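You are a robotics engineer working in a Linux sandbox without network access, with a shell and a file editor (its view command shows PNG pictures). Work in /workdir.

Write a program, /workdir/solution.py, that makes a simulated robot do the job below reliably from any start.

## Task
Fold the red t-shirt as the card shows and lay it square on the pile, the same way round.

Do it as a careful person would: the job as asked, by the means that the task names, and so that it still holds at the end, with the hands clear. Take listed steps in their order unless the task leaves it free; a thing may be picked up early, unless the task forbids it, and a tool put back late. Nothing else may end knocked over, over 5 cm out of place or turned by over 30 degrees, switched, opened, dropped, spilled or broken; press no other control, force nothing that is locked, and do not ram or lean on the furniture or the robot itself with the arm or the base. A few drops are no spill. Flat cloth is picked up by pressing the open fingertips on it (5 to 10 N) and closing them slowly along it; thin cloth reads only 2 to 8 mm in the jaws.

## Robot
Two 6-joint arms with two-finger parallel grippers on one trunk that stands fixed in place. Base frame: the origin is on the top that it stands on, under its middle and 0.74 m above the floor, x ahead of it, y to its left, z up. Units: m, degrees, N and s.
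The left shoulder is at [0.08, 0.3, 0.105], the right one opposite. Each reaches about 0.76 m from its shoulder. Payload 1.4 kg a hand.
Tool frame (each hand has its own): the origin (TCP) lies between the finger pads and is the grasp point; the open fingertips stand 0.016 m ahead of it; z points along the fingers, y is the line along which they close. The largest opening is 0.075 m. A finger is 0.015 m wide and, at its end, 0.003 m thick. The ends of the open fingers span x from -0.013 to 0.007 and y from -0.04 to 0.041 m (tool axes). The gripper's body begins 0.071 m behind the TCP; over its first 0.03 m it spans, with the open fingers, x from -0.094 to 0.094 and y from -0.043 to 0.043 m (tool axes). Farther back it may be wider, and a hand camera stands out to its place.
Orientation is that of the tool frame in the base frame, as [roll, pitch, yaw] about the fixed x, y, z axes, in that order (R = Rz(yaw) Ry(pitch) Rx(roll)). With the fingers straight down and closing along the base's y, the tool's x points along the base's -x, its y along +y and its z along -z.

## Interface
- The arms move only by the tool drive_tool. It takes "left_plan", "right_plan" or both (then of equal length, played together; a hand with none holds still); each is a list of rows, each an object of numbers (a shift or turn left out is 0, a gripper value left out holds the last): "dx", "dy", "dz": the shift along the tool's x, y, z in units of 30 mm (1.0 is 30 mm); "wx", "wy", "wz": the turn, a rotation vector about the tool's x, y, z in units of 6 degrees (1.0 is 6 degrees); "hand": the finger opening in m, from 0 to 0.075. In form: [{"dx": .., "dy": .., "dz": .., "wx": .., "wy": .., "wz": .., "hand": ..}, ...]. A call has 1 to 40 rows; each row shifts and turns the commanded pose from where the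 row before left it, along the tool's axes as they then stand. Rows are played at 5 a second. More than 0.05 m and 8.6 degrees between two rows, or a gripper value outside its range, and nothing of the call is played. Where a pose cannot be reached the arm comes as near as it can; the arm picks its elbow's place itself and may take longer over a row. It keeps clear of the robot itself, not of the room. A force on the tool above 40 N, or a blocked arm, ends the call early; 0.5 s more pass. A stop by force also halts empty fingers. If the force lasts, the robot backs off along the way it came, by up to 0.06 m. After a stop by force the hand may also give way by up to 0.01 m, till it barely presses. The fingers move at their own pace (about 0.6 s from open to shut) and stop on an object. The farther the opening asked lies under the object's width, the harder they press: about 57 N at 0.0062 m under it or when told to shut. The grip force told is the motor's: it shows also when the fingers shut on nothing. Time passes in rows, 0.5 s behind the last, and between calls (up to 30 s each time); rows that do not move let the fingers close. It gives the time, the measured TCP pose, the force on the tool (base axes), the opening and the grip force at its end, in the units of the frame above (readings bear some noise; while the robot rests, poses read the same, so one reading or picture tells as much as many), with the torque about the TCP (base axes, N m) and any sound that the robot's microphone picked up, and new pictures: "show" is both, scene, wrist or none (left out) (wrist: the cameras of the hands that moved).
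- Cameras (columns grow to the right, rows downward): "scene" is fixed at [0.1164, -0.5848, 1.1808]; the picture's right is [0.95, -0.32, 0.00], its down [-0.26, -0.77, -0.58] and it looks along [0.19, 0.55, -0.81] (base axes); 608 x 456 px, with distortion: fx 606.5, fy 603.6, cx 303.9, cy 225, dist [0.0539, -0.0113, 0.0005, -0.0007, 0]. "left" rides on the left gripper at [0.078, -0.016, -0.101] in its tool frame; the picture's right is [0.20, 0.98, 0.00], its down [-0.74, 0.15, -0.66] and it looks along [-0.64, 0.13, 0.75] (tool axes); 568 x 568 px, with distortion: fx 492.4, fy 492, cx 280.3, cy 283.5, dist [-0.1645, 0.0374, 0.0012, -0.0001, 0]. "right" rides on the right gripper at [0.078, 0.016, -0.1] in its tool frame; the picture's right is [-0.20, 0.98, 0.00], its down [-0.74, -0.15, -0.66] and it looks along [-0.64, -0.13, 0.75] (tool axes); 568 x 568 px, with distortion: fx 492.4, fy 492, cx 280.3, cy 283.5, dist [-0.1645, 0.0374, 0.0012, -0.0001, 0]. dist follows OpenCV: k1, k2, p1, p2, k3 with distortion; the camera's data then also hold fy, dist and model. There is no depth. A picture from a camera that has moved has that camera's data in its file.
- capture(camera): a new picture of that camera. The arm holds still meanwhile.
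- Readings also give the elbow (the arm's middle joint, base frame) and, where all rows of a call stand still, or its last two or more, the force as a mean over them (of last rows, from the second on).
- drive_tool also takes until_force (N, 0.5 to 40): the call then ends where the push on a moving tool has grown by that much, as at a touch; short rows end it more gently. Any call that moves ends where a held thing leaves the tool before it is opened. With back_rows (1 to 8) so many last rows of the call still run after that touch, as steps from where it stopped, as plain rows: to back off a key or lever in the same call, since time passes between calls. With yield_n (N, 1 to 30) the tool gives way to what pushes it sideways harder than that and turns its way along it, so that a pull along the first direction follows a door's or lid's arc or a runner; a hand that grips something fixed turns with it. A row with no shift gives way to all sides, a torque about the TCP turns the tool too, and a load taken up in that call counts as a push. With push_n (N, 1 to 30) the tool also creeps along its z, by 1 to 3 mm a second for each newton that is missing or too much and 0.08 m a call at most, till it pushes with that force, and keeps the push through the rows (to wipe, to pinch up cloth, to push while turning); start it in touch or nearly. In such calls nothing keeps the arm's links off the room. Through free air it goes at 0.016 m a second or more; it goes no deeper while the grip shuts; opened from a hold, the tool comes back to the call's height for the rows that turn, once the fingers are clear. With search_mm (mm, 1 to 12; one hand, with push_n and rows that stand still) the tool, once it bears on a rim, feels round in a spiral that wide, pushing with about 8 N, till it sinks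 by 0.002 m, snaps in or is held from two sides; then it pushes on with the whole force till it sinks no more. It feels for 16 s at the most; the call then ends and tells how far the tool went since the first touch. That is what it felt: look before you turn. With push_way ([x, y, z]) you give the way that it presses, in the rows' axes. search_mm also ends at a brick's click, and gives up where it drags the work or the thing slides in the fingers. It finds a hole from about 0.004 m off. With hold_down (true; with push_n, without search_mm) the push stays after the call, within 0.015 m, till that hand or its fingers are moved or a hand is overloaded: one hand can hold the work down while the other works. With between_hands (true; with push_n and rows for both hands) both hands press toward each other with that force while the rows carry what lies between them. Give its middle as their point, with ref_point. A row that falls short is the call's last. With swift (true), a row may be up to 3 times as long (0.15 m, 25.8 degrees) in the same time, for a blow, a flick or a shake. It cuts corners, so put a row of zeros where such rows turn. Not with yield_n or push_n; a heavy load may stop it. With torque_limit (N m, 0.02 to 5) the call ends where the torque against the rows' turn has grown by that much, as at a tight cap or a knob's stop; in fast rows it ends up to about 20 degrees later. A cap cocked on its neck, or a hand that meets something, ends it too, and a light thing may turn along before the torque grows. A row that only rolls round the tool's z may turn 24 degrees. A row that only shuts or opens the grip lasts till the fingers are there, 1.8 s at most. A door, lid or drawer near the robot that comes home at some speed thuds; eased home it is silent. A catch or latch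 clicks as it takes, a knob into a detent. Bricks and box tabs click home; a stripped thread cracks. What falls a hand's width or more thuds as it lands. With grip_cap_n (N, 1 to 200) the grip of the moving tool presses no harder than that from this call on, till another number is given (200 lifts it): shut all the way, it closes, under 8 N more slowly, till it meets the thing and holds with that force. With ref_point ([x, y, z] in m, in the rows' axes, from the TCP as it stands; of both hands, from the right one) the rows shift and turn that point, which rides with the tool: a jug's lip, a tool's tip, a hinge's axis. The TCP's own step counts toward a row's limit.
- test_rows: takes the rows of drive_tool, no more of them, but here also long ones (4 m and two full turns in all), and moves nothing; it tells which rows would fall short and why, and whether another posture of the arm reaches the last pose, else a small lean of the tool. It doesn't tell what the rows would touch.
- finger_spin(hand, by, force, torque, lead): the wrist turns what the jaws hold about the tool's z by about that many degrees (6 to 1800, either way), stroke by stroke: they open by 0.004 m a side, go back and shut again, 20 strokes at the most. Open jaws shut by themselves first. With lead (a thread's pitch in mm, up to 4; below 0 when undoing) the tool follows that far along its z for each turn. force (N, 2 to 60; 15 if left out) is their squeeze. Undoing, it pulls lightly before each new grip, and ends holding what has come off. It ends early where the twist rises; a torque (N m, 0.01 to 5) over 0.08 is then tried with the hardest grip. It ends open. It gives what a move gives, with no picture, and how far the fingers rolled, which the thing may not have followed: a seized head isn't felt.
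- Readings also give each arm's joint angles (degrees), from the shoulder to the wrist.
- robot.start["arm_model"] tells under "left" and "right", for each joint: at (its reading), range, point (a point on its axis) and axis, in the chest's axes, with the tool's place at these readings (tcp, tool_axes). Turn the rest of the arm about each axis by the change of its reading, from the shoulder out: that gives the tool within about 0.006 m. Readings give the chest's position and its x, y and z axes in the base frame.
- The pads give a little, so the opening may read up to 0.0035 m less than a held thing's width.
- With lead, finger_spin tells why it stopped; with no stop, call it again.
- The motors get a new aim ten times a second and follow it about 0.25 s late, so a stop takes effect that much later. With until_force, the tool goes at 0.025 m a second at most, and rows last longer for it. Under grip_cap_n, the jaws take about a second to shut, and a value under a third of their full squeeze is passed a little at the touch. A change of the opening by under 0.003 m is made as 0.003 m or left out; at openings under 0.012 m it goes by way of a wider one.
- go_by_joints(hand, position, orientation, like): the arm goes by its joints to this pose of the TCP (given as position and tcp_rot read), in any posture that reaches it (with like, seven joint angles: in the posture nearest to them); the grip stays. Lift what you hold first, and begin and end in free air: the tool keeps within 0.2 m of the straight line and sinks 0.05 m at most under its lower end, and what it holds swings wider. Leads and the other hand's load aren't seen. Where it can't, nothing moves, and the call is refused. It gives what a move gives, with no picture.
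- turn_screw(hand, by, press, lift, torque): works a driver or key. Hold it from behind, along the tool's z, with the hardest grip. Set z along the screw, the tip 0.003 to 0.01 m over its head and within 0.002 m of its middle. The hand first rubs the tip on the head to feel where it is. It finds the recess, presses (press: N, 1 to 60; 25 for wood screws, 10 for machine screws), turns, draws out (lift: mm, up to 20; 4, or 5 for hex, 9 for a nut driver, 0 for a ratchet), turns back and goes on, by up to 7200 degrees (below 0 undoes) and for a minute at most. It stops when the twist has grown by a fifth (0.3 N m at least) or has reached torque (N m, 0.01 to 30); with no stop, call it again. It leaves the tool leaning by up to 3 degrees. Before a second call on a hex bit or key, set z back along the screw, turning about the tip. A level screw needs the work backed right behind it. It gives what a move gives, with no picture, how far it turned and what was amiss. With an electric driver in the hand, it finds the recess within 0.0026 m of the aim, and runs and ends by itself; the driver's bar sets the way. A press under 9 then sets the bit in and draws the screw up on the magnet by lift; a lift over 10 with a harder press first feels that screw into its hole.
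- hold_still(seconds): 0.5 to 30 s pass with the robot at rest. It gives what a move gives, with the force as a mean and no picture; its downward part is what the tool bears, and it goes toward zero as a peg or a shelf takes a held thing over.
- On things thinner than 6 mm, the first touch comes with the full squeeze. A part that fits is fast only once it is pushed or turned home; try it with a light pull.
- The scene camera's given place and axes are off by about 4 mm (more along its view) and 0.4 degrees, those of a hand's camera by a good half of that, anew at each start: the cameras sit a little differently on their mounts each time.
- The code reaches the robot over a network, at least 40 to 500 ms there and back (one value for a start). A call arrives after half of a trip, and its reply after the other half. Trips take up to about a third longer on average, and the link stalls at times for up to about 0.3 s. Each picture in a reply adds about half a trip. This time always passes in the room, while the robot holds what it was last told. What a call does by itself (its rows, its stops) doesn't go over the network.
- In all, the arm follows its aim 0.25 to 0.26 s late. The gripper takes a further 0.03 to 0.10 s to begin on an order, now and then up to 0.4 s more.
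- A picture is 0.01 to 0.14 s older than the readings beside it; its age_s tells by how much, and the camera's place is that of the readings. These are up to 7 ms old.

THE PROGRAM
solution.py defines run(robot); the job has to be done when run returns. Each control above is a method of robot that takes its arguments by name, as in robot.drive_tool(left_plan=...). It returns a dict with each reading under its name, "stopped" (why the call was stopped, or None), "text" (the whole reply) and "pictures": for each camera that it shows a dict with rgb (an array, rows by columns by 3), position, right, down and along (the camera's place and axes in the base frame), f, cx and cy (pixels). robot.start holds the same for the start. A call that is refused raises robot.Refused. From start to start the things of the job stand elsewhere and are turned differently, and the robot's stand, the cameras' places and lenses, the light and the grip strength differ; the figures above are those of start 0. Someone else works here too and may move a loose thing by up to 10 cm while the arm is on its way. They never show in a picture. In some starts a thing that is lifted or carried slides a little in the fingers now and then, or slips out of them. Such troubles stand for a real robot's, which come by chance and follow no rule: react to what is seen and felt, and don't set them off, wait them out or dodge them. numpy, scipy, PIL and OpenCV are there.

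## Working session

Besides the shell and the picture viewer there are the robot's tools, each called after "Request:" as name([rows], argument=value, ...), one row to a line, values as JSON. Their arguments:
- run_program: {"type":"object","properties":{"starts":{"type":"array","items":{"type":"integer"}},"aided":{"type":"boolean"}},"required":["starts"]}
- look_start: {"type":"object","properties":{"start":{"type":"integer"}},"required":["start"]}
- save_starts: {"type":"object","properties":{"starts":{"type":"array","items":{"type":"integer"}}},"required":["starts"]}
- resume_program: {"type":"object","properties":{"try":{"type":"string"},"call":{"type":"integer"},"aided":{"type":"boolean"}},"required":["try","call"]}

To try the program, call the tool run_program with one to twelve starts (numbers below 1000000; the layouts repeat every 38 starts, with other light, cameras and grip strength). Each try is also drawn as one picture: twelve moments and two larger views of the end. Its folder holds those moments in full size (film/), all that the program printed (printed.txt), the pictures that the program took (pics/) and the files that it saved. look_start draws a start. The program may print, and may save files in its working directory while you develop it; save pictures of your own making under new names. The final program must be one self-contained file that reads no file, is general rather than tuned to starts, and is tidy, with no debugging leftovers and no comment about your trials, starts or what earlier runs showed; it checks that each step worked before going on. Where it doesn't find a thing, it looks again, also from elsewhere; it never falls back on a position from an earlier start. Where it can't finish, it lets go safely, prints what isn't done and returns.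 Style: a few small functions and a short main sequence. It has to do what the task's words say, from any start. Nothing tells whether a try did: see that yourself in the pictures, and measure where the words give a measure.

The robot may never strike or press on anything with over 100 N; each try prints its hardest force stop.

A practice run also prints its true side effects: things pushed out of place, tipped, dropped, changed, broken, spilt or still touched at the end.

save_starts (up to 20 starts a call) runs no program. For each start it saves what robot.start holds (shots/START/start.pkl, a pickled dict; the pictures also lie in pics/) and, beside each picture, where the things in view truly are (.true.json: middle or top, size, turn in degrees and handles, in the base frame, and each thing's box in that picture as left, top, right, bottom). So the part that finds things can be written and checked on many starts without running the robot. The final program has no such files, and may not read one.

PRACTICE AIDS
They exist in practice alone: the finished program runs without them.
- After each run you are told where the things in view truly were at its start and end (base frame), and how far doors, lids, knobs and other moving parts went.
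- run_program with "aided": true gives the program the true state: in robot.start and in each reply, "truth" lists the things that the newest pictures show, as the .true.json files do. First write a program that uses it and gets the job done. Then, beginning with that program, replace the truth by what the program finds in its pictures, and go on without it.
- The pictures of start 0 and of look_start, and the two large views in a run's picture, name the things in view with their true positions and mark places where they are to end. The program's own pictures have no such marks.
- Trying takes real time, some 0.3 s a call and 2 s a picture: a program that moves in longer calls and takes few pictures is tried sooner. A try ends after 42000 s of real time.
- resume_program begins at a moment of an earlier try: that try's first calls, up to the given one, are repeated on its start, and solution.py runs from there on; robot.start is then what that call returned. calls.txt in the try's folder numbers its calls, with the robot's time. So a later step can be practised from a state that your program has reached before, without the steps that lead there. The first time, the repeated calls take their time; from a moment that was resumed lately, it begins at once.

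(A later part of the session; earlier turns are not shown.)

```bash
cd /workdir/dev; wc -l parts/*.py harness.py x_*.py; cat parts/a_base.py parts/b_cal.py
```

```text
  392 parts/a_base.py
  122 parts/b_cal.py
  162 parts/c_see.py
   98 parts/d_room.py
  173 parts/e_plan.py
  290 parts/f_shirt.py
  163 parts/g_moves.py
  189 parts/h_job.py
   41 harness.py
   36 x_end.py
    6 x_full.py
   31 x_log.py
    8 x_percept.py
   16 x_pile.py
   25 x_short.py
 1752 total
"""Fold the red t-shirt as the card shows and lay it square on the pile, the same way round.

Units are metres and degrees. A pose on the table is (x, y, angle). A shirt's frame has its origin in the middle
of the neck line and its x axis from the hem to the collar; a folded shirt's origin is its middle.
"""
import re
from contextlib import contextmanager, suppress
from dataclasses import dataclass

import cv2
import numpy as np
from scipy import ndimage
from scipy.spatial import cKDTree
from scipy.spatial.transform import Rotation

UP = np.array([0, 0, 1.0])
ATTEMPTS = 3


class Failed(Exception):
    """A step did not leave the shirt as it should."""


class Missed(Failed):
    """A step did not get hold of the shirt, which still lies as it did."""


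# ---------------------------------------------------------------------------------------------------- geometry

def vec(x, y=0.0, z=0.0):
    return np.array([x, y, z], float)


def dot(a, b):
    return (a * b).sum(-1)


def norm(v):
    return np.linalg.norm(v, axis=-1)


def unit(v):
    return v / np.maximum(norm(v), 1e-9)[..., None]


def level(v):
    return v * [1, 1, 0]


def wrap(angle):
    return (angle + 180) % 360 - 180


def toward(angle):
    a = np.radians(angle)
    return np.stack([np.cos(a), np.sin(a), np.zeros_like(a)], -1)


def bearing(v):
    return np.degrees(np.arctan2(v[..., 1], v[..., 0]))


def turn(axis, angle=1.0):
    v = np.asarray(axis) * np.radians(angle)[..., None]
    return Rotation.from_rotvec(v.reshape(-1, 3)).as_matrix().reshape(v.shape[:-1] + (3, 3))


def put(pose, points):
    """Points given in the frame of a pose (or of many poses), in the base frame."""
    p = np.asarray(points, float)
    g = np.reshape(pose, np.shape(pose)[:-1] + (1,) * (p.ndim - 1) + (3,))
    c, s = np.cos(np.radians(g[..., 2])), np.sin(np.radians(g[..., 2]))
    x, y = g[..., 0] + c * p[..., 0] - s * p[..., 1], g[..., 1] + s * p[..., 0] + c * p[..., 1]
    return np.stack([x, y, 0 * x + (p[..., 2] if p.shape[-1] == 3 else 0)], -1)


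def local(pose, points):
    """Points of the base frame, in the frame of a pose."""
    return put((0, 0, -pose[2]), points[..., :2] - pose[:2])


def shifted(pose, x, y=0.0, angle=0.0):
    return np.r_[put(pose, (x, y))[:2], wrap(pose[2] + angle)]


def off_line(p, a, b):
    """Distance of p from the segment ab."""
    d = b - a
    return norm(p - a - d * np.clip(dot(p - a, d) / (dot(d, d) + 1e-9), 0, 1)[..., None])


def excess(x, scale):
    """A cost that is nil up to zero and rises steeply past scale."""
    return (np.maximum(x, 0) / scale) ** 3


def grid(*axes):
    return np.stack(np.meshgrid(*axes), -1).reshape(-1, len(axes)).astype(float)


# -------------------------------------------------------------------------------------------------- kinematics

HANDS = ("left", "right")
SIDE = {"left": 1, "right": -1}
BASE = {hand: vec(0.06, 0.3 * SIDE[hand], 0.105) for hand in HANDS}
UPPER_ARM, FOREARM, CRANK = 0.264, 0.2522, 13.76
LOW, HIGH = np.array([-145, -37, 14, -88, -88, -118.0]), np.array([145, 118, 175, 88, 88, 118.0])
TIP = vec(-0.003, 0, 0.016)
HAND_BALLS = np.array([(0, y, -0.016, 0.015) for y in (-0.025, 0.025)]
                      + [(-0.007, y, -0.056, 0.025) for y in (-0.025, 0.025)]
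                      + [(x, y, -0.101, 0.02) for x in (-0.075, -0.027, 0.023, 0.081) for y in (-0.025, 0.025)]
                      + [(0.085, 0, -0.121, 0.03), (-0.041, 0, -0.141, 0.035), (-0.041, 0, -0.181, 0.035)])
RADII = np.array([0.02, 0.02, 0.027, 0.027] + [0.02] * 4 + [0.016] * 4 + [0.025, 0.033, 0.037]
                 + [0.04, 0.035, 0.05, 0.042, 0.04, 0.04, 0.042, 0.056, 0.04, 0.04, 0.042, 0.055, 0.045])


def tool(yaw, tilt=0.0):
    """Orientation with the fingers down, closing across yaw and tilted toward it."""
    return turn(UP, yaw) @ turn([0, -1, 0], tilt) @ np.diag([-1.0, 1, -1])


def chain(hand, q):
    """Fingertip place, tool axes, and (shoulder, elbow, forearm end, wrist, wrist axis, elbow axis)."""
    out, across = toward(q[..., 0]), toward(q[..., 0] + 90)
    _, lift, bend, pitch, swing, roll = np.moveaxis(np.radians(q), -1, 0)[..., None]

    def link(angle):
        return np.sin(angle) * out + np.cos(angle) * UP

    slope = lift + bend + pitch
    shoulder = BASE[hand] + 0.02 * out
    elbow = shoulder + UPPER_ARM * link(lift)
    end = elbow + FOREARM * link(lift + bend - np.radians(CRANK))
    wrist, normal = end + 0.075 * link(slope), link(slope + np.pi / 2)
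    z = np.cos(swing) * link(slope) + np.sin(swing) * across
    x = np.cos(roll) * normal + np.sin(roll) * np.cross(z, normal)
    axes = np.stack([x, np.cross(z, x), z], -1)
    return wrist + 0.181 * z + 0.041 * x, axes, (shoulder, elbow, end, wrist, normal, across)


def joints_for(hand, tip, axes, offset=0.0):
    """Joint angles for a fingertip pose, and their margin to the arm's limits."""
    x, z = axes[..., 0], axes[..., 2]
    wrist = tip - 0.181 * z - 0.041 * x - BASE[hand]
    out, across = toward(bearing(wrist)), toward(bearing(wrist) + 90)
    slope = (np.arctan2(dot(z, out), z[..., 2]) + 0.4 * np.pi) % (2 * np.pi) - 0.4 * np.pi
    normal = np.cos(slope)[..., None] * out - np.sin(slope)[..., None] * UP
    u, v = dot(wrist, out) - 0.02 - 0.075 * np.sin(slope), wrist[..., 2] - 0.075 * np.cos(slope)
    knee = np.arccos(np.clip((u * u + v * v - UPPER_ARM ** 2 - FOREARM ** 2) / (2 * UPPER_ARM * FOREARM), -1, 1))
    lift = np.arctan2(u, v) - np.arctan2(FOREARM * np.sin(knee), UPPER_ARM + FOREARM * np.cos(knee))
    bend = knee + np.radians(CRANK)
    swing = np.arcsin(np.clip(dot(z, across), -1, 1))
    roll = np.arctan2(dot(np.cross(normal, x), z), dot(normal, x))
    q = np.degrees(np.stack([np.radians(bearing(wrist)), lift, bend, slope - lift - bend, swing, roll], -1))
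    margin = np.minimum(q - offset - LOW, HIGH - q + offset).min(-1)
    return q, np.minimum(margin, (UPPER_ARM + FOREARM - np.hypot(u, v)) * 500)


def reach(hand, tip, axes, offset=0.0):
    """Joint angles for a pose, with the tool tilted no more than the arm needs."""
    tilts = np.array(sorted(np.arange(-40, 125.0), key=abs))
    q, margin = joints_for(hand, tip, turn(unit(np.cross(tip - BASE[hand], UP)), tilts) @ axes, offset)
    return q[np.argmax(np.minimum(margin, 4))]


def balls(hand, q):
    """Centres of the balls (see RADII) that cover the hand and the arm."""
    tip, axes, (shoulder, elbow, end, wrist, normal, _) = chain(hand, q)
    arm = ([wrist - 0.065 * normal, wrist - 0.05 * normal + (end - wrist) * 2 / 3]
           + [end + (elbow - end) * f for f in np.linspace(0, 1, 6)]
           + [shoulder + (elbow - shoulder) * f for f in (0.75, 0.5, 0.25, 0)] + [BASE[hand] - 0.06 * UP + 0 * tip])
    held = tip[..., None, :] + HAND_BALLS[:, :3] @ np.swapaxes(axes, -1, -2)
    return np.concatenate([held, np.stack(arm, -2)], -2).astype(np.float32)


def gap(a, b):
    """Clearance between the balls of the two arms."""
    a, b = a[..., :26, :], b[..., :26, :]
    square = dot(a, a)[..., None] + dot(b, b)[..., None, :] - 2 * a @ np.swapaxes(b, -1, -2)
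    return (np.sqrt(np.abs(square)) - RADII[:26, None] - RADII[:26]).min((-1, -2))


def own_gap(b):
    """Clearance of an arm's balls from the trunk, the arms' feet and its own upper arm."""
    x, y, z = b[..., 0], np.abs(b[..., 1]), b[..., 2]
    trunk = np.minimum(np.hypot(x, y) - 0.016, np.sqrt(x * x + y * y + (z - 0.02) ** 2) - 0.066) - RADII
    feet = np.sqrt((x - 0.06) ** 2 + (y - np.clip(y, 0.23, 0.37)) ** 2 + z * z) - 0.056 - RADII
    arm = norm(b[..., :15, None, :] - b[..., None, -5:, :]) - RADII[:15, None] - RADII[-5:]
    return np.min([trunk.min(-1), feet[..., :15].min(-1), arm.min((-1, -2))], 0)


def levers(hand, q, back=0.0):
    """Each joint's lever for a downward force at the fingertips, or a little back from them."""
    tip, axes, (shoulder, elbow, end, wrist, normal, across) = chain(hand, q)
    pivots = ((shoulder, UP), (shoulder, across), (elbow, across), (end, across), (wrist, -normal), (wrist, axes[:, 2]))
    point = tip + (wrist + 0.06 * axes[:, 2] - tip) * back
    return np.array([dot(np.cross(point - origin, -UP), axis) for origin, axis in pivots])


def sag(hand, q):
    """How far the joints give under the hand's weight, unseen by their motors."""
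    return levers(hand, q, 1.0) * [0, 1.8 * np.sin(np.radians(q[0])) ** 2, 0, 3.6, 10.8, 0]


def posed(hand, q, errors):
    """True fingertip pose at the read joint angles q."""
    tip, axes, _ = chain(hand, q + errors[:6] + sag(hand, q))
    return tip + vec(*errors[12:]), axes


# ------------------------------------------------------------------------------------------------------ motion

FRICTION = np.array([0.4, 0.9, 0.6, 0.6, 0.55, 0.45])
PLAY = np.array([0.14, 0.03, 0.03, 0.05, 0.07, 0.11])
STIFFNESS = np.array([80, 80, 80, 30, 10, 10.0])
PARKED = np.array([0, -35, 110, 75, 0, 0.0])


@dataclass
class Step:
    """goals gives each hand joint angles, a (tip, axes) pair to go to in a line, or None to stay."""
    goals: dict
    opening: float = None
    speed: float = 0.25
    spin: float = 80
    rows: int = 0
    press: float = 0


class Arms:
    """Drives both arms to true poses, making up for the joints' friction, give and calibration errors."""

    def __init__(self, robot):
        self.robot, self.reply, self.room, self.adrift = robot, robot.start, None, set()
        self.q, self.sent, self.way, self.push, self.unhidden = {}, {}, {}, {}, {}
        self.errors = {hand: np.zeros(14) for hand in HANDS}
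        for hand in HANDS:
            self.sync(hand)

    def read(self, hand):
        return (np.delete(self.reply[hand + "_joint angles"], 2) - [0, 0, 0, 0, 90, 0]) * signs(hand)

    def sync(self, hand):
        self.q[hand], self.way[hand], self.push[hand] = self.read(hand), np.zeros(6), 0.0
        self.sent[hand] = chain(hand, self.q[hand])[:2]

    def angles(self, hand):
        return self.read(hand) - PLAY * self.way[hand]

    def pose(self, hand):
        return posed(hand, self.angles(hand), self.errors[hand])

    def span(self):
        return norm(self.pose("left")[0] - self.pose("right")[0])

    def holds(self, hand):
        return 0.001 < self.reply[hand + "_opening"] and self.reply[hand + "_grasp_force"] > 5

    def solve(self, hand, tip, axes):
        q = reach(hand, tip - vec(*self.errors[hand][12:]), axes, self.errors[hand][:6])
        return q - self.errors[hand][:6] - sag(hand, q)

    def path(self, hand, goal):
        """Joint angles as a function of the share of the way to the goal."""
        q = self.q[hand]
        if not isinstance(goal, tuple):
            return lambda share: q + (np.clip(goal, LOW + 1, HIGH - 1) - q) * share
        tip, axes = posed(hand, q, self.errors[hand])
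        end = posed(hand, self.solve(hand, *goal), self.errors[hand])[1]
        swing = Rotation.from_matrix(end @ axes.T).as_rotvec(degrees=True)
        return lambda share: self.solve(hand, tip + (goal[0] - tip) * share, turn(swing, share) @ axes)

    def command(self, hand, q):
        """The pose to command so that the joints come to rest at q."""
        give = np.degrees(self.push[hand] * levers(hand, q) / STIFFNESS)
        return chain(hand, q + FRICTION * self.way[hand] + give)[:2]

    def aims(self, step, hands):
        """Yields, row by row, the pose and the opening that each hand is told during a step."""
        paths = {hand: self.path(hand, goal) for hand, goal in step.goals.items() if goal is not None}
        count = max([step.rows or rows_needed(hand, path, step) for hand, path in paths.items()], default=1)
        for i in range(count):
            for hand, path in paths.items():
                q = path((i + 1) / count)
                self.way[hand] = np.clip(self.way[hand] + (q - self.q[hand]) / 0.7, -1, 1)
                self.push[hand] += (step.press - self.push[hand]) / (count - i)
                self.q[hand] = q
            yield {hand: (*self.command(hand, self.q[hand]), step.opening if hand in step.goals and i == 0 else None)
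                   for hand in hands}

    def give_up(self, trouble):
        for hand in HANDS:
            self.sync(hand)
        self.adrift = set(HANDS)
        raise Failed(trouble)

    def play(self, aims, show):
        """Plays aims in one call, which a row that falls short ends; returns how many were played."""
        plans = {hand + "_plan": rows_for(self.sent[hand], [aim[hand] for aim in aims]) for hand in aims[0]}
        swift = any(too_long(row) for rows in plans.values() for row in rows)
        try:
            self.reply = self.robot.drive_tool(**plans, swift=swift, show=show)
        except self.robot.Refused as refusal:
            self.give_up(str(refusal))
        if self.reply["stopped"]:
            self.give_up(self.reply["stopped"])
        short = dict(re.findall(r"(left|right) hand out of reach.*?row (\d+)", self.reply["text"]))
        played = min(map(int, short.values()), default=len(aims))
        for hand, aim in aims[played - 1].items():
            self.sent[hand] = self.command(hand, self.read(hand)) if hand in short else aim[:2]
        self.adrift.update(short)
        return played

    def go(self, *steps, show="none"):
        """Plays the steps; raises Failed if the arms did not get to their end."""
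        hands = [hand for hand in HANDS if any(hand in step.goals for step in steps)]
        aims = [aim for step in steps for aim in self.aims(step, hands)]
        while aims:
            aims = aims[self.play(aims[:40], show):]
        if any(norm(chain(hand, self.q[hand])[0] - self.sent[hand][0]) > 0.05 for hand in self.adrift):
            self.give_up("a pose was out of reach")

    def anchor(self, hand):
        """Sets the hand's command anew, as rows only shift it."""
        tip, axes = self.sent[hand]
        like = np.insert(self.q[hand] * signs(hand) + [0, 0, 0, 0, 90, 0], 2, 0)
        with suppress(self.robot.Refused):
            self.reply = self.robot.go_by_joints(
                hand=hand, position=(tip - axes @ TIP).tolist(), like=like.tolist(),
                orientation=Rotation.from_matrix(axes).as_euler("xyz", degrees=True).tolist())
            self.adrift.remove(hand)

    def travel(self, goals, opening=None, show="none"):
        """Goes to joint angles, round the things of the room once that is known."""
        vias = [detours(self.room, self.q, goals)] if self.room else []
        self.go(*[Step(stage, opening) for stage in vias + [goals]], show=show)

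    def park(self, hands=HANDS):
        self.travel(dict.fromkeys(hands, PARKED), 0.075)
        for hand in sorted(self.adrift.intersection(hands)):
            self.anchor(hand)

    def view(self, hand):
        """The hand's newest picture with the camera's true place."""
        picture = self.reply["pictures"][hand]
        tip, axes = chain(hand, self.read(hand))[:2]
        camera = np.array([picture["right"], picture["down"], picture["along"]]).T
        return self.placed({**picture, "hand": hand, "q": self.angles(hand),
                            "mount": (axes.T @ (picture["position"] - tip), axes.T @ camera)})

    def placed(self, view):
        eye, axes = camera_pose(view, self.errors[view["hand"]])
        return {**view, "eye": eye, "axes": axes, "unhidden": self.unhidden.get(view["hand"])}

    def tour(self, hand, postures):
        """Takes a picture at each posture and parks the arm again."""
        views = []
        for q in postures:
            self.travel({hand: q}, show="wrist")
            views.append(self.view(hand))
        self.park([hand])
        return views


def signs(hand):
    return np.array([-SIDE[hand], 1, 1, 1, SIDE[hand], -SIDE[hand]])


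def rows_for(start, aims):
    """The rows of drive_tool that take a hand's command from its start through the aims."""
    rows = []
    for (tip, axes, *_), (new_tip, new_axes, opening) in zip([start] + aims, aims):
        shift = axes.T @ (new_tip - new_axes @ TIP - tip) + TIP
        numbers = np.r_[shift / 0.03, Rotation.from_matrix(axes.T @ new_axes).as_rotvec(degrees=True) / 6]
        rows.append(dict(zip(("dx", "dy", "dz", "wx", "wy", "wz"), numbers.tolist())))
        if opening is not None:
            rows[-1]["hand"] = float(opening)
    return rows


def rows_needed(hand, path, step):
    tips, axes, _ = chain(hand, np.array([path(share) for share in np.linspace(0, 1, 7)]))
    turns = np.degrees(Rotation.from_matrix(np.swapaxes(axes[:-1], 1, 2) @ axes[1:]).magnitude())
    seconds = 6 * max(norm(np.diff(tips, axis=0)).max() / step.speed, turns.max() / step.spin)
    return max(1, int(np.ceil(5 * seconds - 1e-6)))


def too_long(row):
    """Whether a row needs drive_tool's swift mode."""
    return bool(norm([row["dx"], row["dy"], row["dz"]]) > 1.65 or norm([row["wx"], row["wy"], row["wz"]]) > 1.41)


# ------------------------------------------------------------------------------------------------- calibration

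# Spread of an arm's errors: six joint offsets, the turn and the shift of its camera, the shift of its foot.
ERROR_SPREAD = np.array([0.5, 0.15, 0.15, 3, 2, 3] + [0.25] * 3 + [0.0015] * 3 + [0.008] * 2)
TABLE_VIEWS = np.array([[22, -15, 88, 76, -45, -110], [-5, -5, 85, 72, -45, -110], [-12, -25, 95, 78, -45, -110]])
ROOM_VIEWS = np.array([[-19, 3, 85, 66, -27, -80], [0, -15, 83, 78, -59, -100], [4, -13, 101, 76, -10, -90],
                       [14, -29, 95, 74, 14, -97], [7, -27, 86, 78, 11, -87], [14, -28, 83, 79, 34, -101],
                       [-25, -27, 103, 77, 51, -99]])


def mirrored(hand, postures):
    """Postures of the left arm, for either arm."""
    return postures * np.array([SIDE[hand], 1, 1, 1, SIDE[hand], SIDE[hand]], float)


def camera_pose(view, errors):
    tip, axes = posed(view["hand"], view["q"], errors)
    return tip + axes @ (view["mount"][0] + errors[9:12]), axes @ view["mount"][1] @ turn(errors[6:9])


def largest(mask, weight=1.0):
    """The connected part of a mask that has the most weight."""
    labels = ndimage.label(mask)[0]
    return (labels == np.bincount(labels.ravel(), (mask * weight).ravel()).argmax()) & mask


def unhidden(views):
    """The pixels of a hand's camera that its own dark fingers leave free."""
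    bright = np.percentile([cv2.blur(view["rgb"], (5, 5)).max(2) for view in views], 85, axis=0)
    fingers = np.maximum.accumulate(largest(bright < 0.6 * np.median(bright[:len(bright) // 2])), 0)
    return cv2.dilate(fingers.astype(np.uint8), np.ones((13, 13))) == 0


def features(view):
    """Rays (in camera axes) and descriptors of a picture's marked spots."""
    grey = cv2.createCLAHE(3, (6, 6)).apply(cv2.GaussianBlur(view["rgb"][..., 0], (0, 0), 0.8))
    spots, marks = cv2.SIFT_create(1500, contrastThreshold=0.012).detectAndCompute(
        grey, 255 * view["unhidden"].astype(np.uint8))
    if len(spots) < 2:
        return np.ones((2, 3)), np.zeros((2, 128), np.float32)
    lens = np.array([[view["f"], 0, view["cx"]], [0, view["fy"], view["cy"]], [0, 0, 1]])
    rays = cv2.undistortPointsIter(np.array([[spot.pt] for spot in spots]), lens, np.array(view["dist"]),
                                   None, None, (3, 20, 1e-9))[:, 0]
    return np.c_[rays, np.ones(len(rays))], np.sqrt(marks / marks.sum(1, keepdims=True))


def matches(views):
    """For each pair of views, their numbers and the rays of the spots that both show."""
    found, pairs = [features(view) for view in views], []
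    for i, (rays, marks) in enumerate(found):
        for j, (other_rays, other_marks) in enumerate(found[:i]):
            likeness = marks @ other_marks.T
            best, second = likeness.argmax(1), np.partition(likeness, -2, 1)[:, -2]
            mutual = likeness.argmax(0)[best] == np.arange(len(best))
            good = mutual & (1 - likeness.max(1) < 0.6 * (1 - second))
            good &= norm(rays - other_rays[best]) > 0.01
            pairs.append((i, j, rays[good], other_rays[best[good]]))
    return pairs


def consistent(pairs):
    """A sample of the matches that agree on one camera motion per pair of views."""
    kept = []
    for i, j, a, b in pairs:
        agree = cv2.findEssentialMat(a[:, :2], b[:, :2], np.eye(3), cv2.RANSAC, 0.999, 0.002)[1] if len(a) > 11 else None
        if agree is not None and agree.sum() > max(11, len(a) / 2):
            kept += [(i, j, a[k], b[k]) for k in np.random.default_rng(0).permutation(np.flatnonzero(agree))[:50]]
    if len(kept) < 200:
        raise Failed("the cameras show too little to calibrate the arms")
    return [np.array(column) for column in zip(*kept)]


def fit_errors(views, pairs):
    """The arms' errors that make the rays of matched spots meet."""
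    i, j, a, b = consistent(pairs)

    def errors(scaled):
        return dict(zip(HANDS, scaled.reshape(2, -1) * ERROR_SPREAD))

    def misses(scaled):
        eyes, axes = map(np.array, zip(*[camera_pose(view, errors(scaled)[view["hand"]]) for view in views]))
        line, u, w = unit(eyes[j] - eyes[i]), dot(axes[i], a[:, None]), dot(axes[j], b[:, None])
        m, n = np.cross(line, u), np.cross(line, w)
        return dot(m, w) / np.sqrt(dot(m, m) + dot(n, n) + 1e-4) * views[0]["f"]

    scaled, eye = np.zeros(2 * len(ERROR_SPREAD)), np.eye(2 * len(ERROR_SPREAD))
    for round_ in range(10):
        miss = misses(scaled)
        weight = 0.4 / np.sqrt(1 + (miss / max(0.5, 8 / 2 ** round_)) ** 2)
        slopes = np.array([(misses(scaled + 1e-3 * e) - miss) * weight / 1e-3 for e in eye])
        scaled -= np.linalg.solve(slopes @ slopes.T + eye, slopes @ (miss * weight) + scaled)
    return errors(scaled)


def orbit(hand, centre):
    """Postures that show a thing on the table from several sides."""
    side, postures = SIDE[hand], []
    for swing, z, back, tilt in ((-70, .2, .07, 0), (-35, .15, .08, -10), (0, .2, .1, 0), (35, .15, .08, -10),
                                 (70, .2, .07, 0), (30, .2, .15, 20), (-30, .23, .15, 20)):
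        tip = centre - back * toward(bearing(centre - BASE[hand]) + side * swing)
        tip = vec(np.clip(tip[0], 0.19, 0.5), side * np.clip(side * tip[1], -0.15, 0.22), z)
        out = bearing(tip - BASE[hand])
        postures.append(reach(hand, tip, tool(out + np.clip(wrap(bearing(centre - tip) - out), -80, 80), tilt)))
    return postures


def calibrate(arms):
    """Looks round the room and at the shirt, learns the arms' errors, and returns the views and their matches."""
    views = []
    for hand in HANDS:
        views += arms.tour(hand, mirrored(hand, np.r_[TABLE_VIEWS, ROOM_VIEWS]))
        arms.unhidden[hand] = unhidden([view for view in views if view["hand"] == hand])
    centre = Shape([arms.placed(view) for view in views], is_red, 0.03, doubt=0.5).centre
    for hand in HANDS:
        views += arms.tour(hand, orbit(hand, centre))
        arms.unhidden[hand] = unhidden([view for view in views if view["hand"] == hand])
    views = [arms.placed(view) for view in views]
    pairs = matches(views)
    arms.errors = fit_errors(views, pairs)
    return [arms.placed(view) for view in views], pairs
```

```bash
cd /workdir/dev; cat parts/c_see.py parts/d_room.py
```

```text
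# ------------------------------------------------------------------------------------------------------ vision

CELL, CORNER = 0.002, 0.85
CELLS = np.stack(np.meshgrid(CORNER - CELL * np.arange(475), CORNER - CELL * np.arange(850), [0.0], indexing="ij"),
                 -1)[:, :, 0].astype(np.float32)


def at(chart, points):
    """A table chart's values in the cells under the points."""
    row, column = [np.clip(((CORNER - points[..., k]) / CELL + 0.5).astype(int), 0, chart.shape[k] - 1) for k in (0, 1)]
    return chart[row, column]


def depth_in(mask):
    """Distance of each cell from the mask's border, negative outside."""
    inside, outside = [cv2.distanceTransform(m.astype(np.uint8), cv2.DIST_L2, 5) for m in (mask, ~mask)]
    return (np.maximum(inside - 0.5, 0) - np.maximum(outside - 0.5, 0)) * CELL


def from_above(view, image, z, cells=CELLS):
    """An image of a view, charted onto the level plane at height z."""
    ray = (cells.astype(np.float32) + (z * UP - view["eye"]).astype(np.float32)) @ view["axes"].astype(np.float32)
    x, y = [ray[..., k] / np.maximum(ray[..., 2], 1e-3) for k in (0, 1)]
    k1, k2, p1, p2, _ = map(float, view["dist"])
    r = np.minimum(x * x + y * y, 1.2)
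    bulge = 1 + k1 * r + k2 * r * r
    column = view["cx"] + view["f"] * (x * bulge + 2 * p1 * x * y + p2 * (r + 2 * x * x))
    row = view["cy"] + view["fy"] * (y * bulge + p1 * (r + 2 * y * y) + 2 * p2 * x * y)
    column, row = np.clip([column, row], -2, 2000).astype(np.float32)
    return cv2.remap(image.astype(np.float32), column, row, cv2.INTER_LINEAR)


def tints(view, blur=0.8):
    """Logarithms of red over green, blue over green, and green."""
    red, green, blue = np.moveaxis(np.log(cv2.GaussianBlur(view["rgb"], (0, 0), blur).astype(np.float32) + 4), -1, 0)
    return red - green, blue - green, green


def is_red(view):
    return tints(view)[0] > 0.45


def is_blue(view):
    red, blue, _ = tints(view)
    return (blue - red > 0.3) & (blue > -0.1)


def votes(views, test, z):
    """For each cell, how many views pass the test there and how many fail it."""
    tally = 0
    for view in views:
        passed = test(view)
        tally = tally + from_above(view, np.dstack([passed, ~passed]) & view["unhidden"][..., None], z)
    return tally[..., 0], tally[..., 1]


def relief(views, cells, levels):
    """For each cell, the level at which the views agree best on the cloth's weave, and how well they do."""
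    weaves, scores = [], []
    for view in views:
        red = np.log(view["rgb"][..., 0].astype(np.float32) + 8)
        weave = cv2.GaussianBlur(red, (0, 0), 0.9) - cv2.GaussianBlur(red, (0, 0), 4)
        weave /= np.sqrt(cv2.GaussianBlur(weave ** 2, (0, 0), 5) + 1e-5)
        weaves.append(np.dstack([weave, np.ones_like(weave)]) * view["unhidden"][..., None])
    for z in levels:
        charts = np.array([from_above(view, weave, z, cells) for view, weave in zip(views, weaves)])
        pairs = cv2.GaussianBlur(charts.sum(0) ** 2 - (charts ** 2).sum(0), (0, 0), 6)
        scores.append(pairs[..., 0] / (pairs[..., 1] + 0.6))
    return levels[np.argmax(scores, 0)], np.max(scores, 0)


class Shape:
    """The outline, at height z, of the largest thing that has the tested colour in the views."""

    def __init__(self, views, test, z, doubt=0.0):
        yes, no = votes(views, test, z)
        coloured = ndimage.binary_opening((yes > 0.5) & (no < 0.5 + doubt * yes))
        self.views, self.test, self.z, self.unseen = views, test, z, yes + no < 0.5
        self.mask = ndimage.binary_fill_holes(largest(coloured, yes))
        if self.mask.sum() * CELL ** 2 < 0.005:
            raise Failed("a shirt was not found")
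        self.holes = self.mask & (yes < 0.5) & (no > 0.5)
        self.depth, self.centre = depth_in(self.mask), CELLS[self.mask].mean(0, dtype=float)
        cells = max(cv2.findContours(self.mask.astype(np.uint8), cv2.RETR_EXTERNAL, cv2.CHAIN_APPROX_NONE)[0], key=len)
        self.rim = ndimage.gaussian_filter1d(CELLS[cells[:, 0, 1], cells[:, 0, 0]].astype(float), 1.5, 0, mode="wrap")

    def inside(self, points):
        cells = [(CORNER - points[..., k]) / CELL for k in (0, 1)]
        return ndimage.map_coordinates(self.depth, cells, order=1, mode="nearest")

    def strayed(self, views):
        """The share of the colour that newer views show near the shape, but well outside it."""
        yes = votes(views, self.test, self.z)[0]
        return yes[(-0.13 < self.depth) & (self.depth < -0.03)].sum() / (yes[self.depth > -0.13].sum() + 500)

    def edge(self, point, inward):
        """Where a line through the point, going inward, enters the shape."""
        line = point + np.arange(-0.04, 0.04, 0.001)[:, None] * inward
        within = self.inside(line) > 0
        if within[0] or not within.any():
            raise Failed("the shirt's edge is not where it should be")
        return line[within.argmax()]

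    def extreme(self, pose, direction, x=(-1, 1), y=(-1, 1)):
        """The rim's farthest point in a direction, within the given ranges, all in the frame of a pose."""
        p = local(pose, self.rim)
        p = p[(x[0] < p[:, 0]) & (p[:, 0] < x[1]) & (y[0] < p[:, 1]) & (p[:, 1] < y[1])]
        if not len(p):
            raise Failed("the shirt is not where it should be")
        return p[dot(p, vec(*direction)).argmax()]

    def tips(self, radius=0.03):
        """The rim's corners and the directions in which they point."""
        cells = CELLS[self.mask]
        round_ = [cells[near] for near in cKDTree(cells).query_ball_point(self.rim, radius)]
        share = np.array([len(near) for near in round_]) * CELL ** 2 / (np.pi * radius ** 2)
        share = ndimage.gaussian_filter1d(share, 2, mode="wrap")
        corners = np.flatnonzero((share == ndimage.minimum_filter1d(share, 31, mode="wrap")) & (share < 0.42))
        return self.rim[corners], unit(self.rim[corners] - [round_[k].mean(0) for k in corners]), share[corners]

    def misfit(self, poses, points, normals, scale=0.007):
        """From 0 where the outline lies on the rim to 1 where all of it is far off."""
        depths = self.inside(put(poses, np.array([points - 0.006 * normals, points + 0.006 * normals])))
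        misses = (depths - [[0.006], [-0.006]]) ** 2
        return (misses / (misses + scale ** 2)).mean((-1, -2))

    def fit(self, outline, near=None, within=(0.1, 0.1, 30)):
        """The pose at which a piece of outline best lies on the rim, and its misfit."""
        points, normals = along(outline)
        if near is None:
            rim, outward = along(self.rim, 0.01)
            k = np.linspace(0, len(points) - 1, 9).astype(int)[1:-1]
            angles = (bearing(outward)[:, None] - bearing(normals[k])).ravel()
            places = np.repeat(rim, len(k), 0) - dot(turn(UP, angles), np.tile(points[k], (len(rim), 1))[:, None])
            poses = np.c_[places[:, :2], angles]
        else:
            offsets = grid(*[np.linspace(-1, 1, 11)] * 3) * within
            poses = np.c_[put(near, offsets[:, :2])[:, :2], near[2] + offsets[:, 2]]
        middle = points.mean(0)
        poses[:, :2], points = put(poses, middle)[:, :2], points - middle
        poses = poses[np.argsort(self.misfit(poses, points, normals, 0.012))[:12]]
        for size in np.repeat([0.003, 0.0015, 0.0007], 3):
            tried = poses[:, None] + size * grid(*[[0, -1, 1]] * 3) * [1, 1, 400]
            miss = self.misfit(tried, points, normals)
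            poses = tried[np.arange(len(poses)), miss.argmin(1)]
        return shifted(poses[miss.min(1).argmin()], *-middle[:2]), miss.min()


def along(corners, step=0.012):
    """Evenly spaced points and outward normals along a line of corners that runs anticlockwise."""
    corners = put((0, 0, 0), corners)
    way = np.r_[0, np.cumsum(norm(np.diff(corners, axis=0)))]
    marks = np.arange(step / 2, way[-1], step)
    behind, points, ahead = [np.stack([np.interp(marks + d, way, c) for c in corners.T], -1)
                             for d in (-step / 2, 0, step / 2)]
    return points, np.cross(unit(ahead - behind), UP)


def box(length, width):
    return np.array([(1, -1), (1, 1), (-1, 1), (-1, -1), (1, -1)]) * (length / 2, width / 2)


# -------------------------------------------------------------------------------------------------------- room

PILE_SIZE, PILE_TOP, LOW_THING, CARD_HEIGHT = (0.22, 0.18), 0.042, 0.09, 0.27
PILE_OUTLINE = [(-0.104, 0.081), (-0.104, -0.081), (0.092, -0.081), (0.106, -0.05), (0.095, -0.025), (0.092, 0),
                (0.095, 0.025), (0.106, 0.05), (0.092, 0.081), (-0.104, 0.081)]


def cloud(views, pairs):
    """The places in space of the matched spots."""
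    points = []
    for i, j, a, b in pairs:
        a, b, base = unit(a @ views[i]["axes"].T), unit(b @ views[j]["axes"].T), views[j]["eye"] - views[i]["eye"]
        normal = np.cross(a, b)
        sine = norm(normal) + 1e-9
        far_a, far_b = [dot(np.cross(base, ray), normal) / sine ** 2 for ray in (b, a)]
        good = (np.abs(normal @ base) < 0.004 * far_a * sine) & (sine > 0.08) & (far_a > 0.1) & (far_b > 0.1)
        points.append(views[i]["eye"] + a[good] * far_a[good, None])
    points = np.concatenate(points)
    return points[cKDTree(points).query_ball_point(points, 0.025, return_length=True) > 7]


def table_test(views, shirt):
    """A test for the colour that the table has round the shirt, in each hand's camera."""
    ring, colour = (-0.07 < shirt.depth) & (shirt.depth < -0.03), {}
    for hand in HANDS:
        charts = [from_above(view, np.dstack([*tints(view, 2), view["unhidden"] & ~is_red(view)]), 0)[ring]
                  for view in views if view["hand"] == hand]
        colour[hand] = np.median(np.concatenate([chart[chart[:, 3] > 0.99, :3] for chart in charts]), 0)

    def is_table(view):
        red, blue, green = [tint - usual for tint, usual in zip(tints(view, 2), colour[view["hand"]])]
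        return (np.abs(red) < 0.15) & (np.abs(blue) < 0.25) & (green > -1.0)

    return is_table


def card_heights(points):
    """A chart of the standing card, a tent whose front is the steep plane that most points lie on."""
    points = points[points[:, 2] < CARD_HEIGHT]
    if len(points) < 50:
        return np.zeros(CELLS.shape[:2])
    a, b, c = points[np.random.default_rng(0).integers(len(points), size=(3, 300))]
    normals = unit(np.cross(b - a, c - a))
    on = (np.abs(normals @ points.T - dot(normals, a)[:, None]) < 0.008) & (np.abs(np.abs(normals[:, 2:]) - 0.35) < 0.2)
    front = points[on[on.sum(1).argmax()]]
    if len(front) < 50:
        return np.zeros(CELLS.shape[:2])
    normal = np.linalg.svd(front - front.mean(0), full_matrices=False)[2][-1]
    normal *= np.sign(normal[2])
    run = normal[2] / norm(normal[:2])
    foot = np.r_[(front.mean(0) + unit(level(normal)) * run * front[:, 2].mean())[:2], bearing(-normal)]
    left, right = np.percentile(local(foot, front)[:, 1], [0.5, 99.5]) + [-0.035, 0.035]
    x, y, _ = np.moveaxis(local(foot, CELLS), -1, 0)
    heights = np.clip(CARD_HEIGHT - (np.abs(x - CARD_HEIGHT * run) - 0.01) / run, 0, CARD_HEIGHT)
    return heights * ((left < y) & (y < right))


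class Room:
    """Charts of the distance to anything but free table (clear) and to what stands on the table (space)."""

    def __init__(self, views, pairs):
        shirt, blue = Shape(views, is_red, 0.01, doubt=0.2), Shape(views, is_blue, 0.02, doubt=1)
        yes, no = votes(views, table_test(views, shirt), 0)
        points = cloud(views, pairs)
        card = card_heights(points[(points[:, 2] > 0.01) & (at(shirt.depth, points) < -0.03)])
        x, y = CELLS[..., 0], np.abs(CELLS[..., 1])
        robot = (np.hypot(x, y) < 0.05) | ((x < 0.1) & (np.abs(y - 0.3) < 0.1))
        free = ((yes > no + 0.5) | (np.maximum(shirt.depth, blue.depth) > -0.03)) & (card == 0) & ~robot
        self.free = largest(depth_in(depth_in(free) > 0.02) > -0.02, shirt.mask + 1e-6)
        hull = cv2.convexHull(cv2.findNonZero(self.free.astype(np.uint8)))
        table = cv2.fillPoly(np.zeros(x.shape, np.uint8), [hull], 1) > 0
        things = table & ~self.free & (no > 1) & (depth_in(robot) < -0.03) & (depth_in(card > 0) < -0.02)
        self.fixed = np.maximum(card, LOW_THING * (things & (blue.depth < -0.06)))
        self.middle = shirt.centre
        self.pile = np.r_[blue.centre[:2], 0]
        self.keep_off(self.pile)

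    def keep_off(self, *poses):
        """Charts folded shirts at these poses."""
        under = np.zeros(self.free.shape, bool)
        for pose in poses:
            under |= (np.abs(local(pose, CELLS)[..., :2]) < np.divide(PILE_SIZE, 2) + 0.015).all(-1)
        height = np.maximum(self.fixed, PILE_TOP * under)[::5, ::5, None]
        self.space = ndimage.distance_transform_edt(height <= 5 * CELL * np.arange(45), 5 * CELL)
        self.clear = depth_in(self.free & ~under)

    def crowding(self, points, margin):
        """Cost of points that have less than margin of free table round them, summed over the last axis."""
        return ((np.clip(margin - at(self.clear, points), 0, 0.12) / 0.025) ** 2).sum(-1)

    def clearance(self, centres):
        """How far the balls of a hand, without its fingers, and of its arm stay from the table and what is on it."""
        centres = centres[..., 4:24, :]
        cells = np.rint((centres * [-1, -1, 1] + [CORNER, CORNER, 0]) / (5 * CELL)).astype(int)
        cells = np.moveaxis(np.clip(cells, 0, np.array(self.space.shape) - 1), -1, 0)
        return (np.minimum(self.space[tuple(cells)], centres[..., 2]) - RADII[4:24]).min(-1)
```

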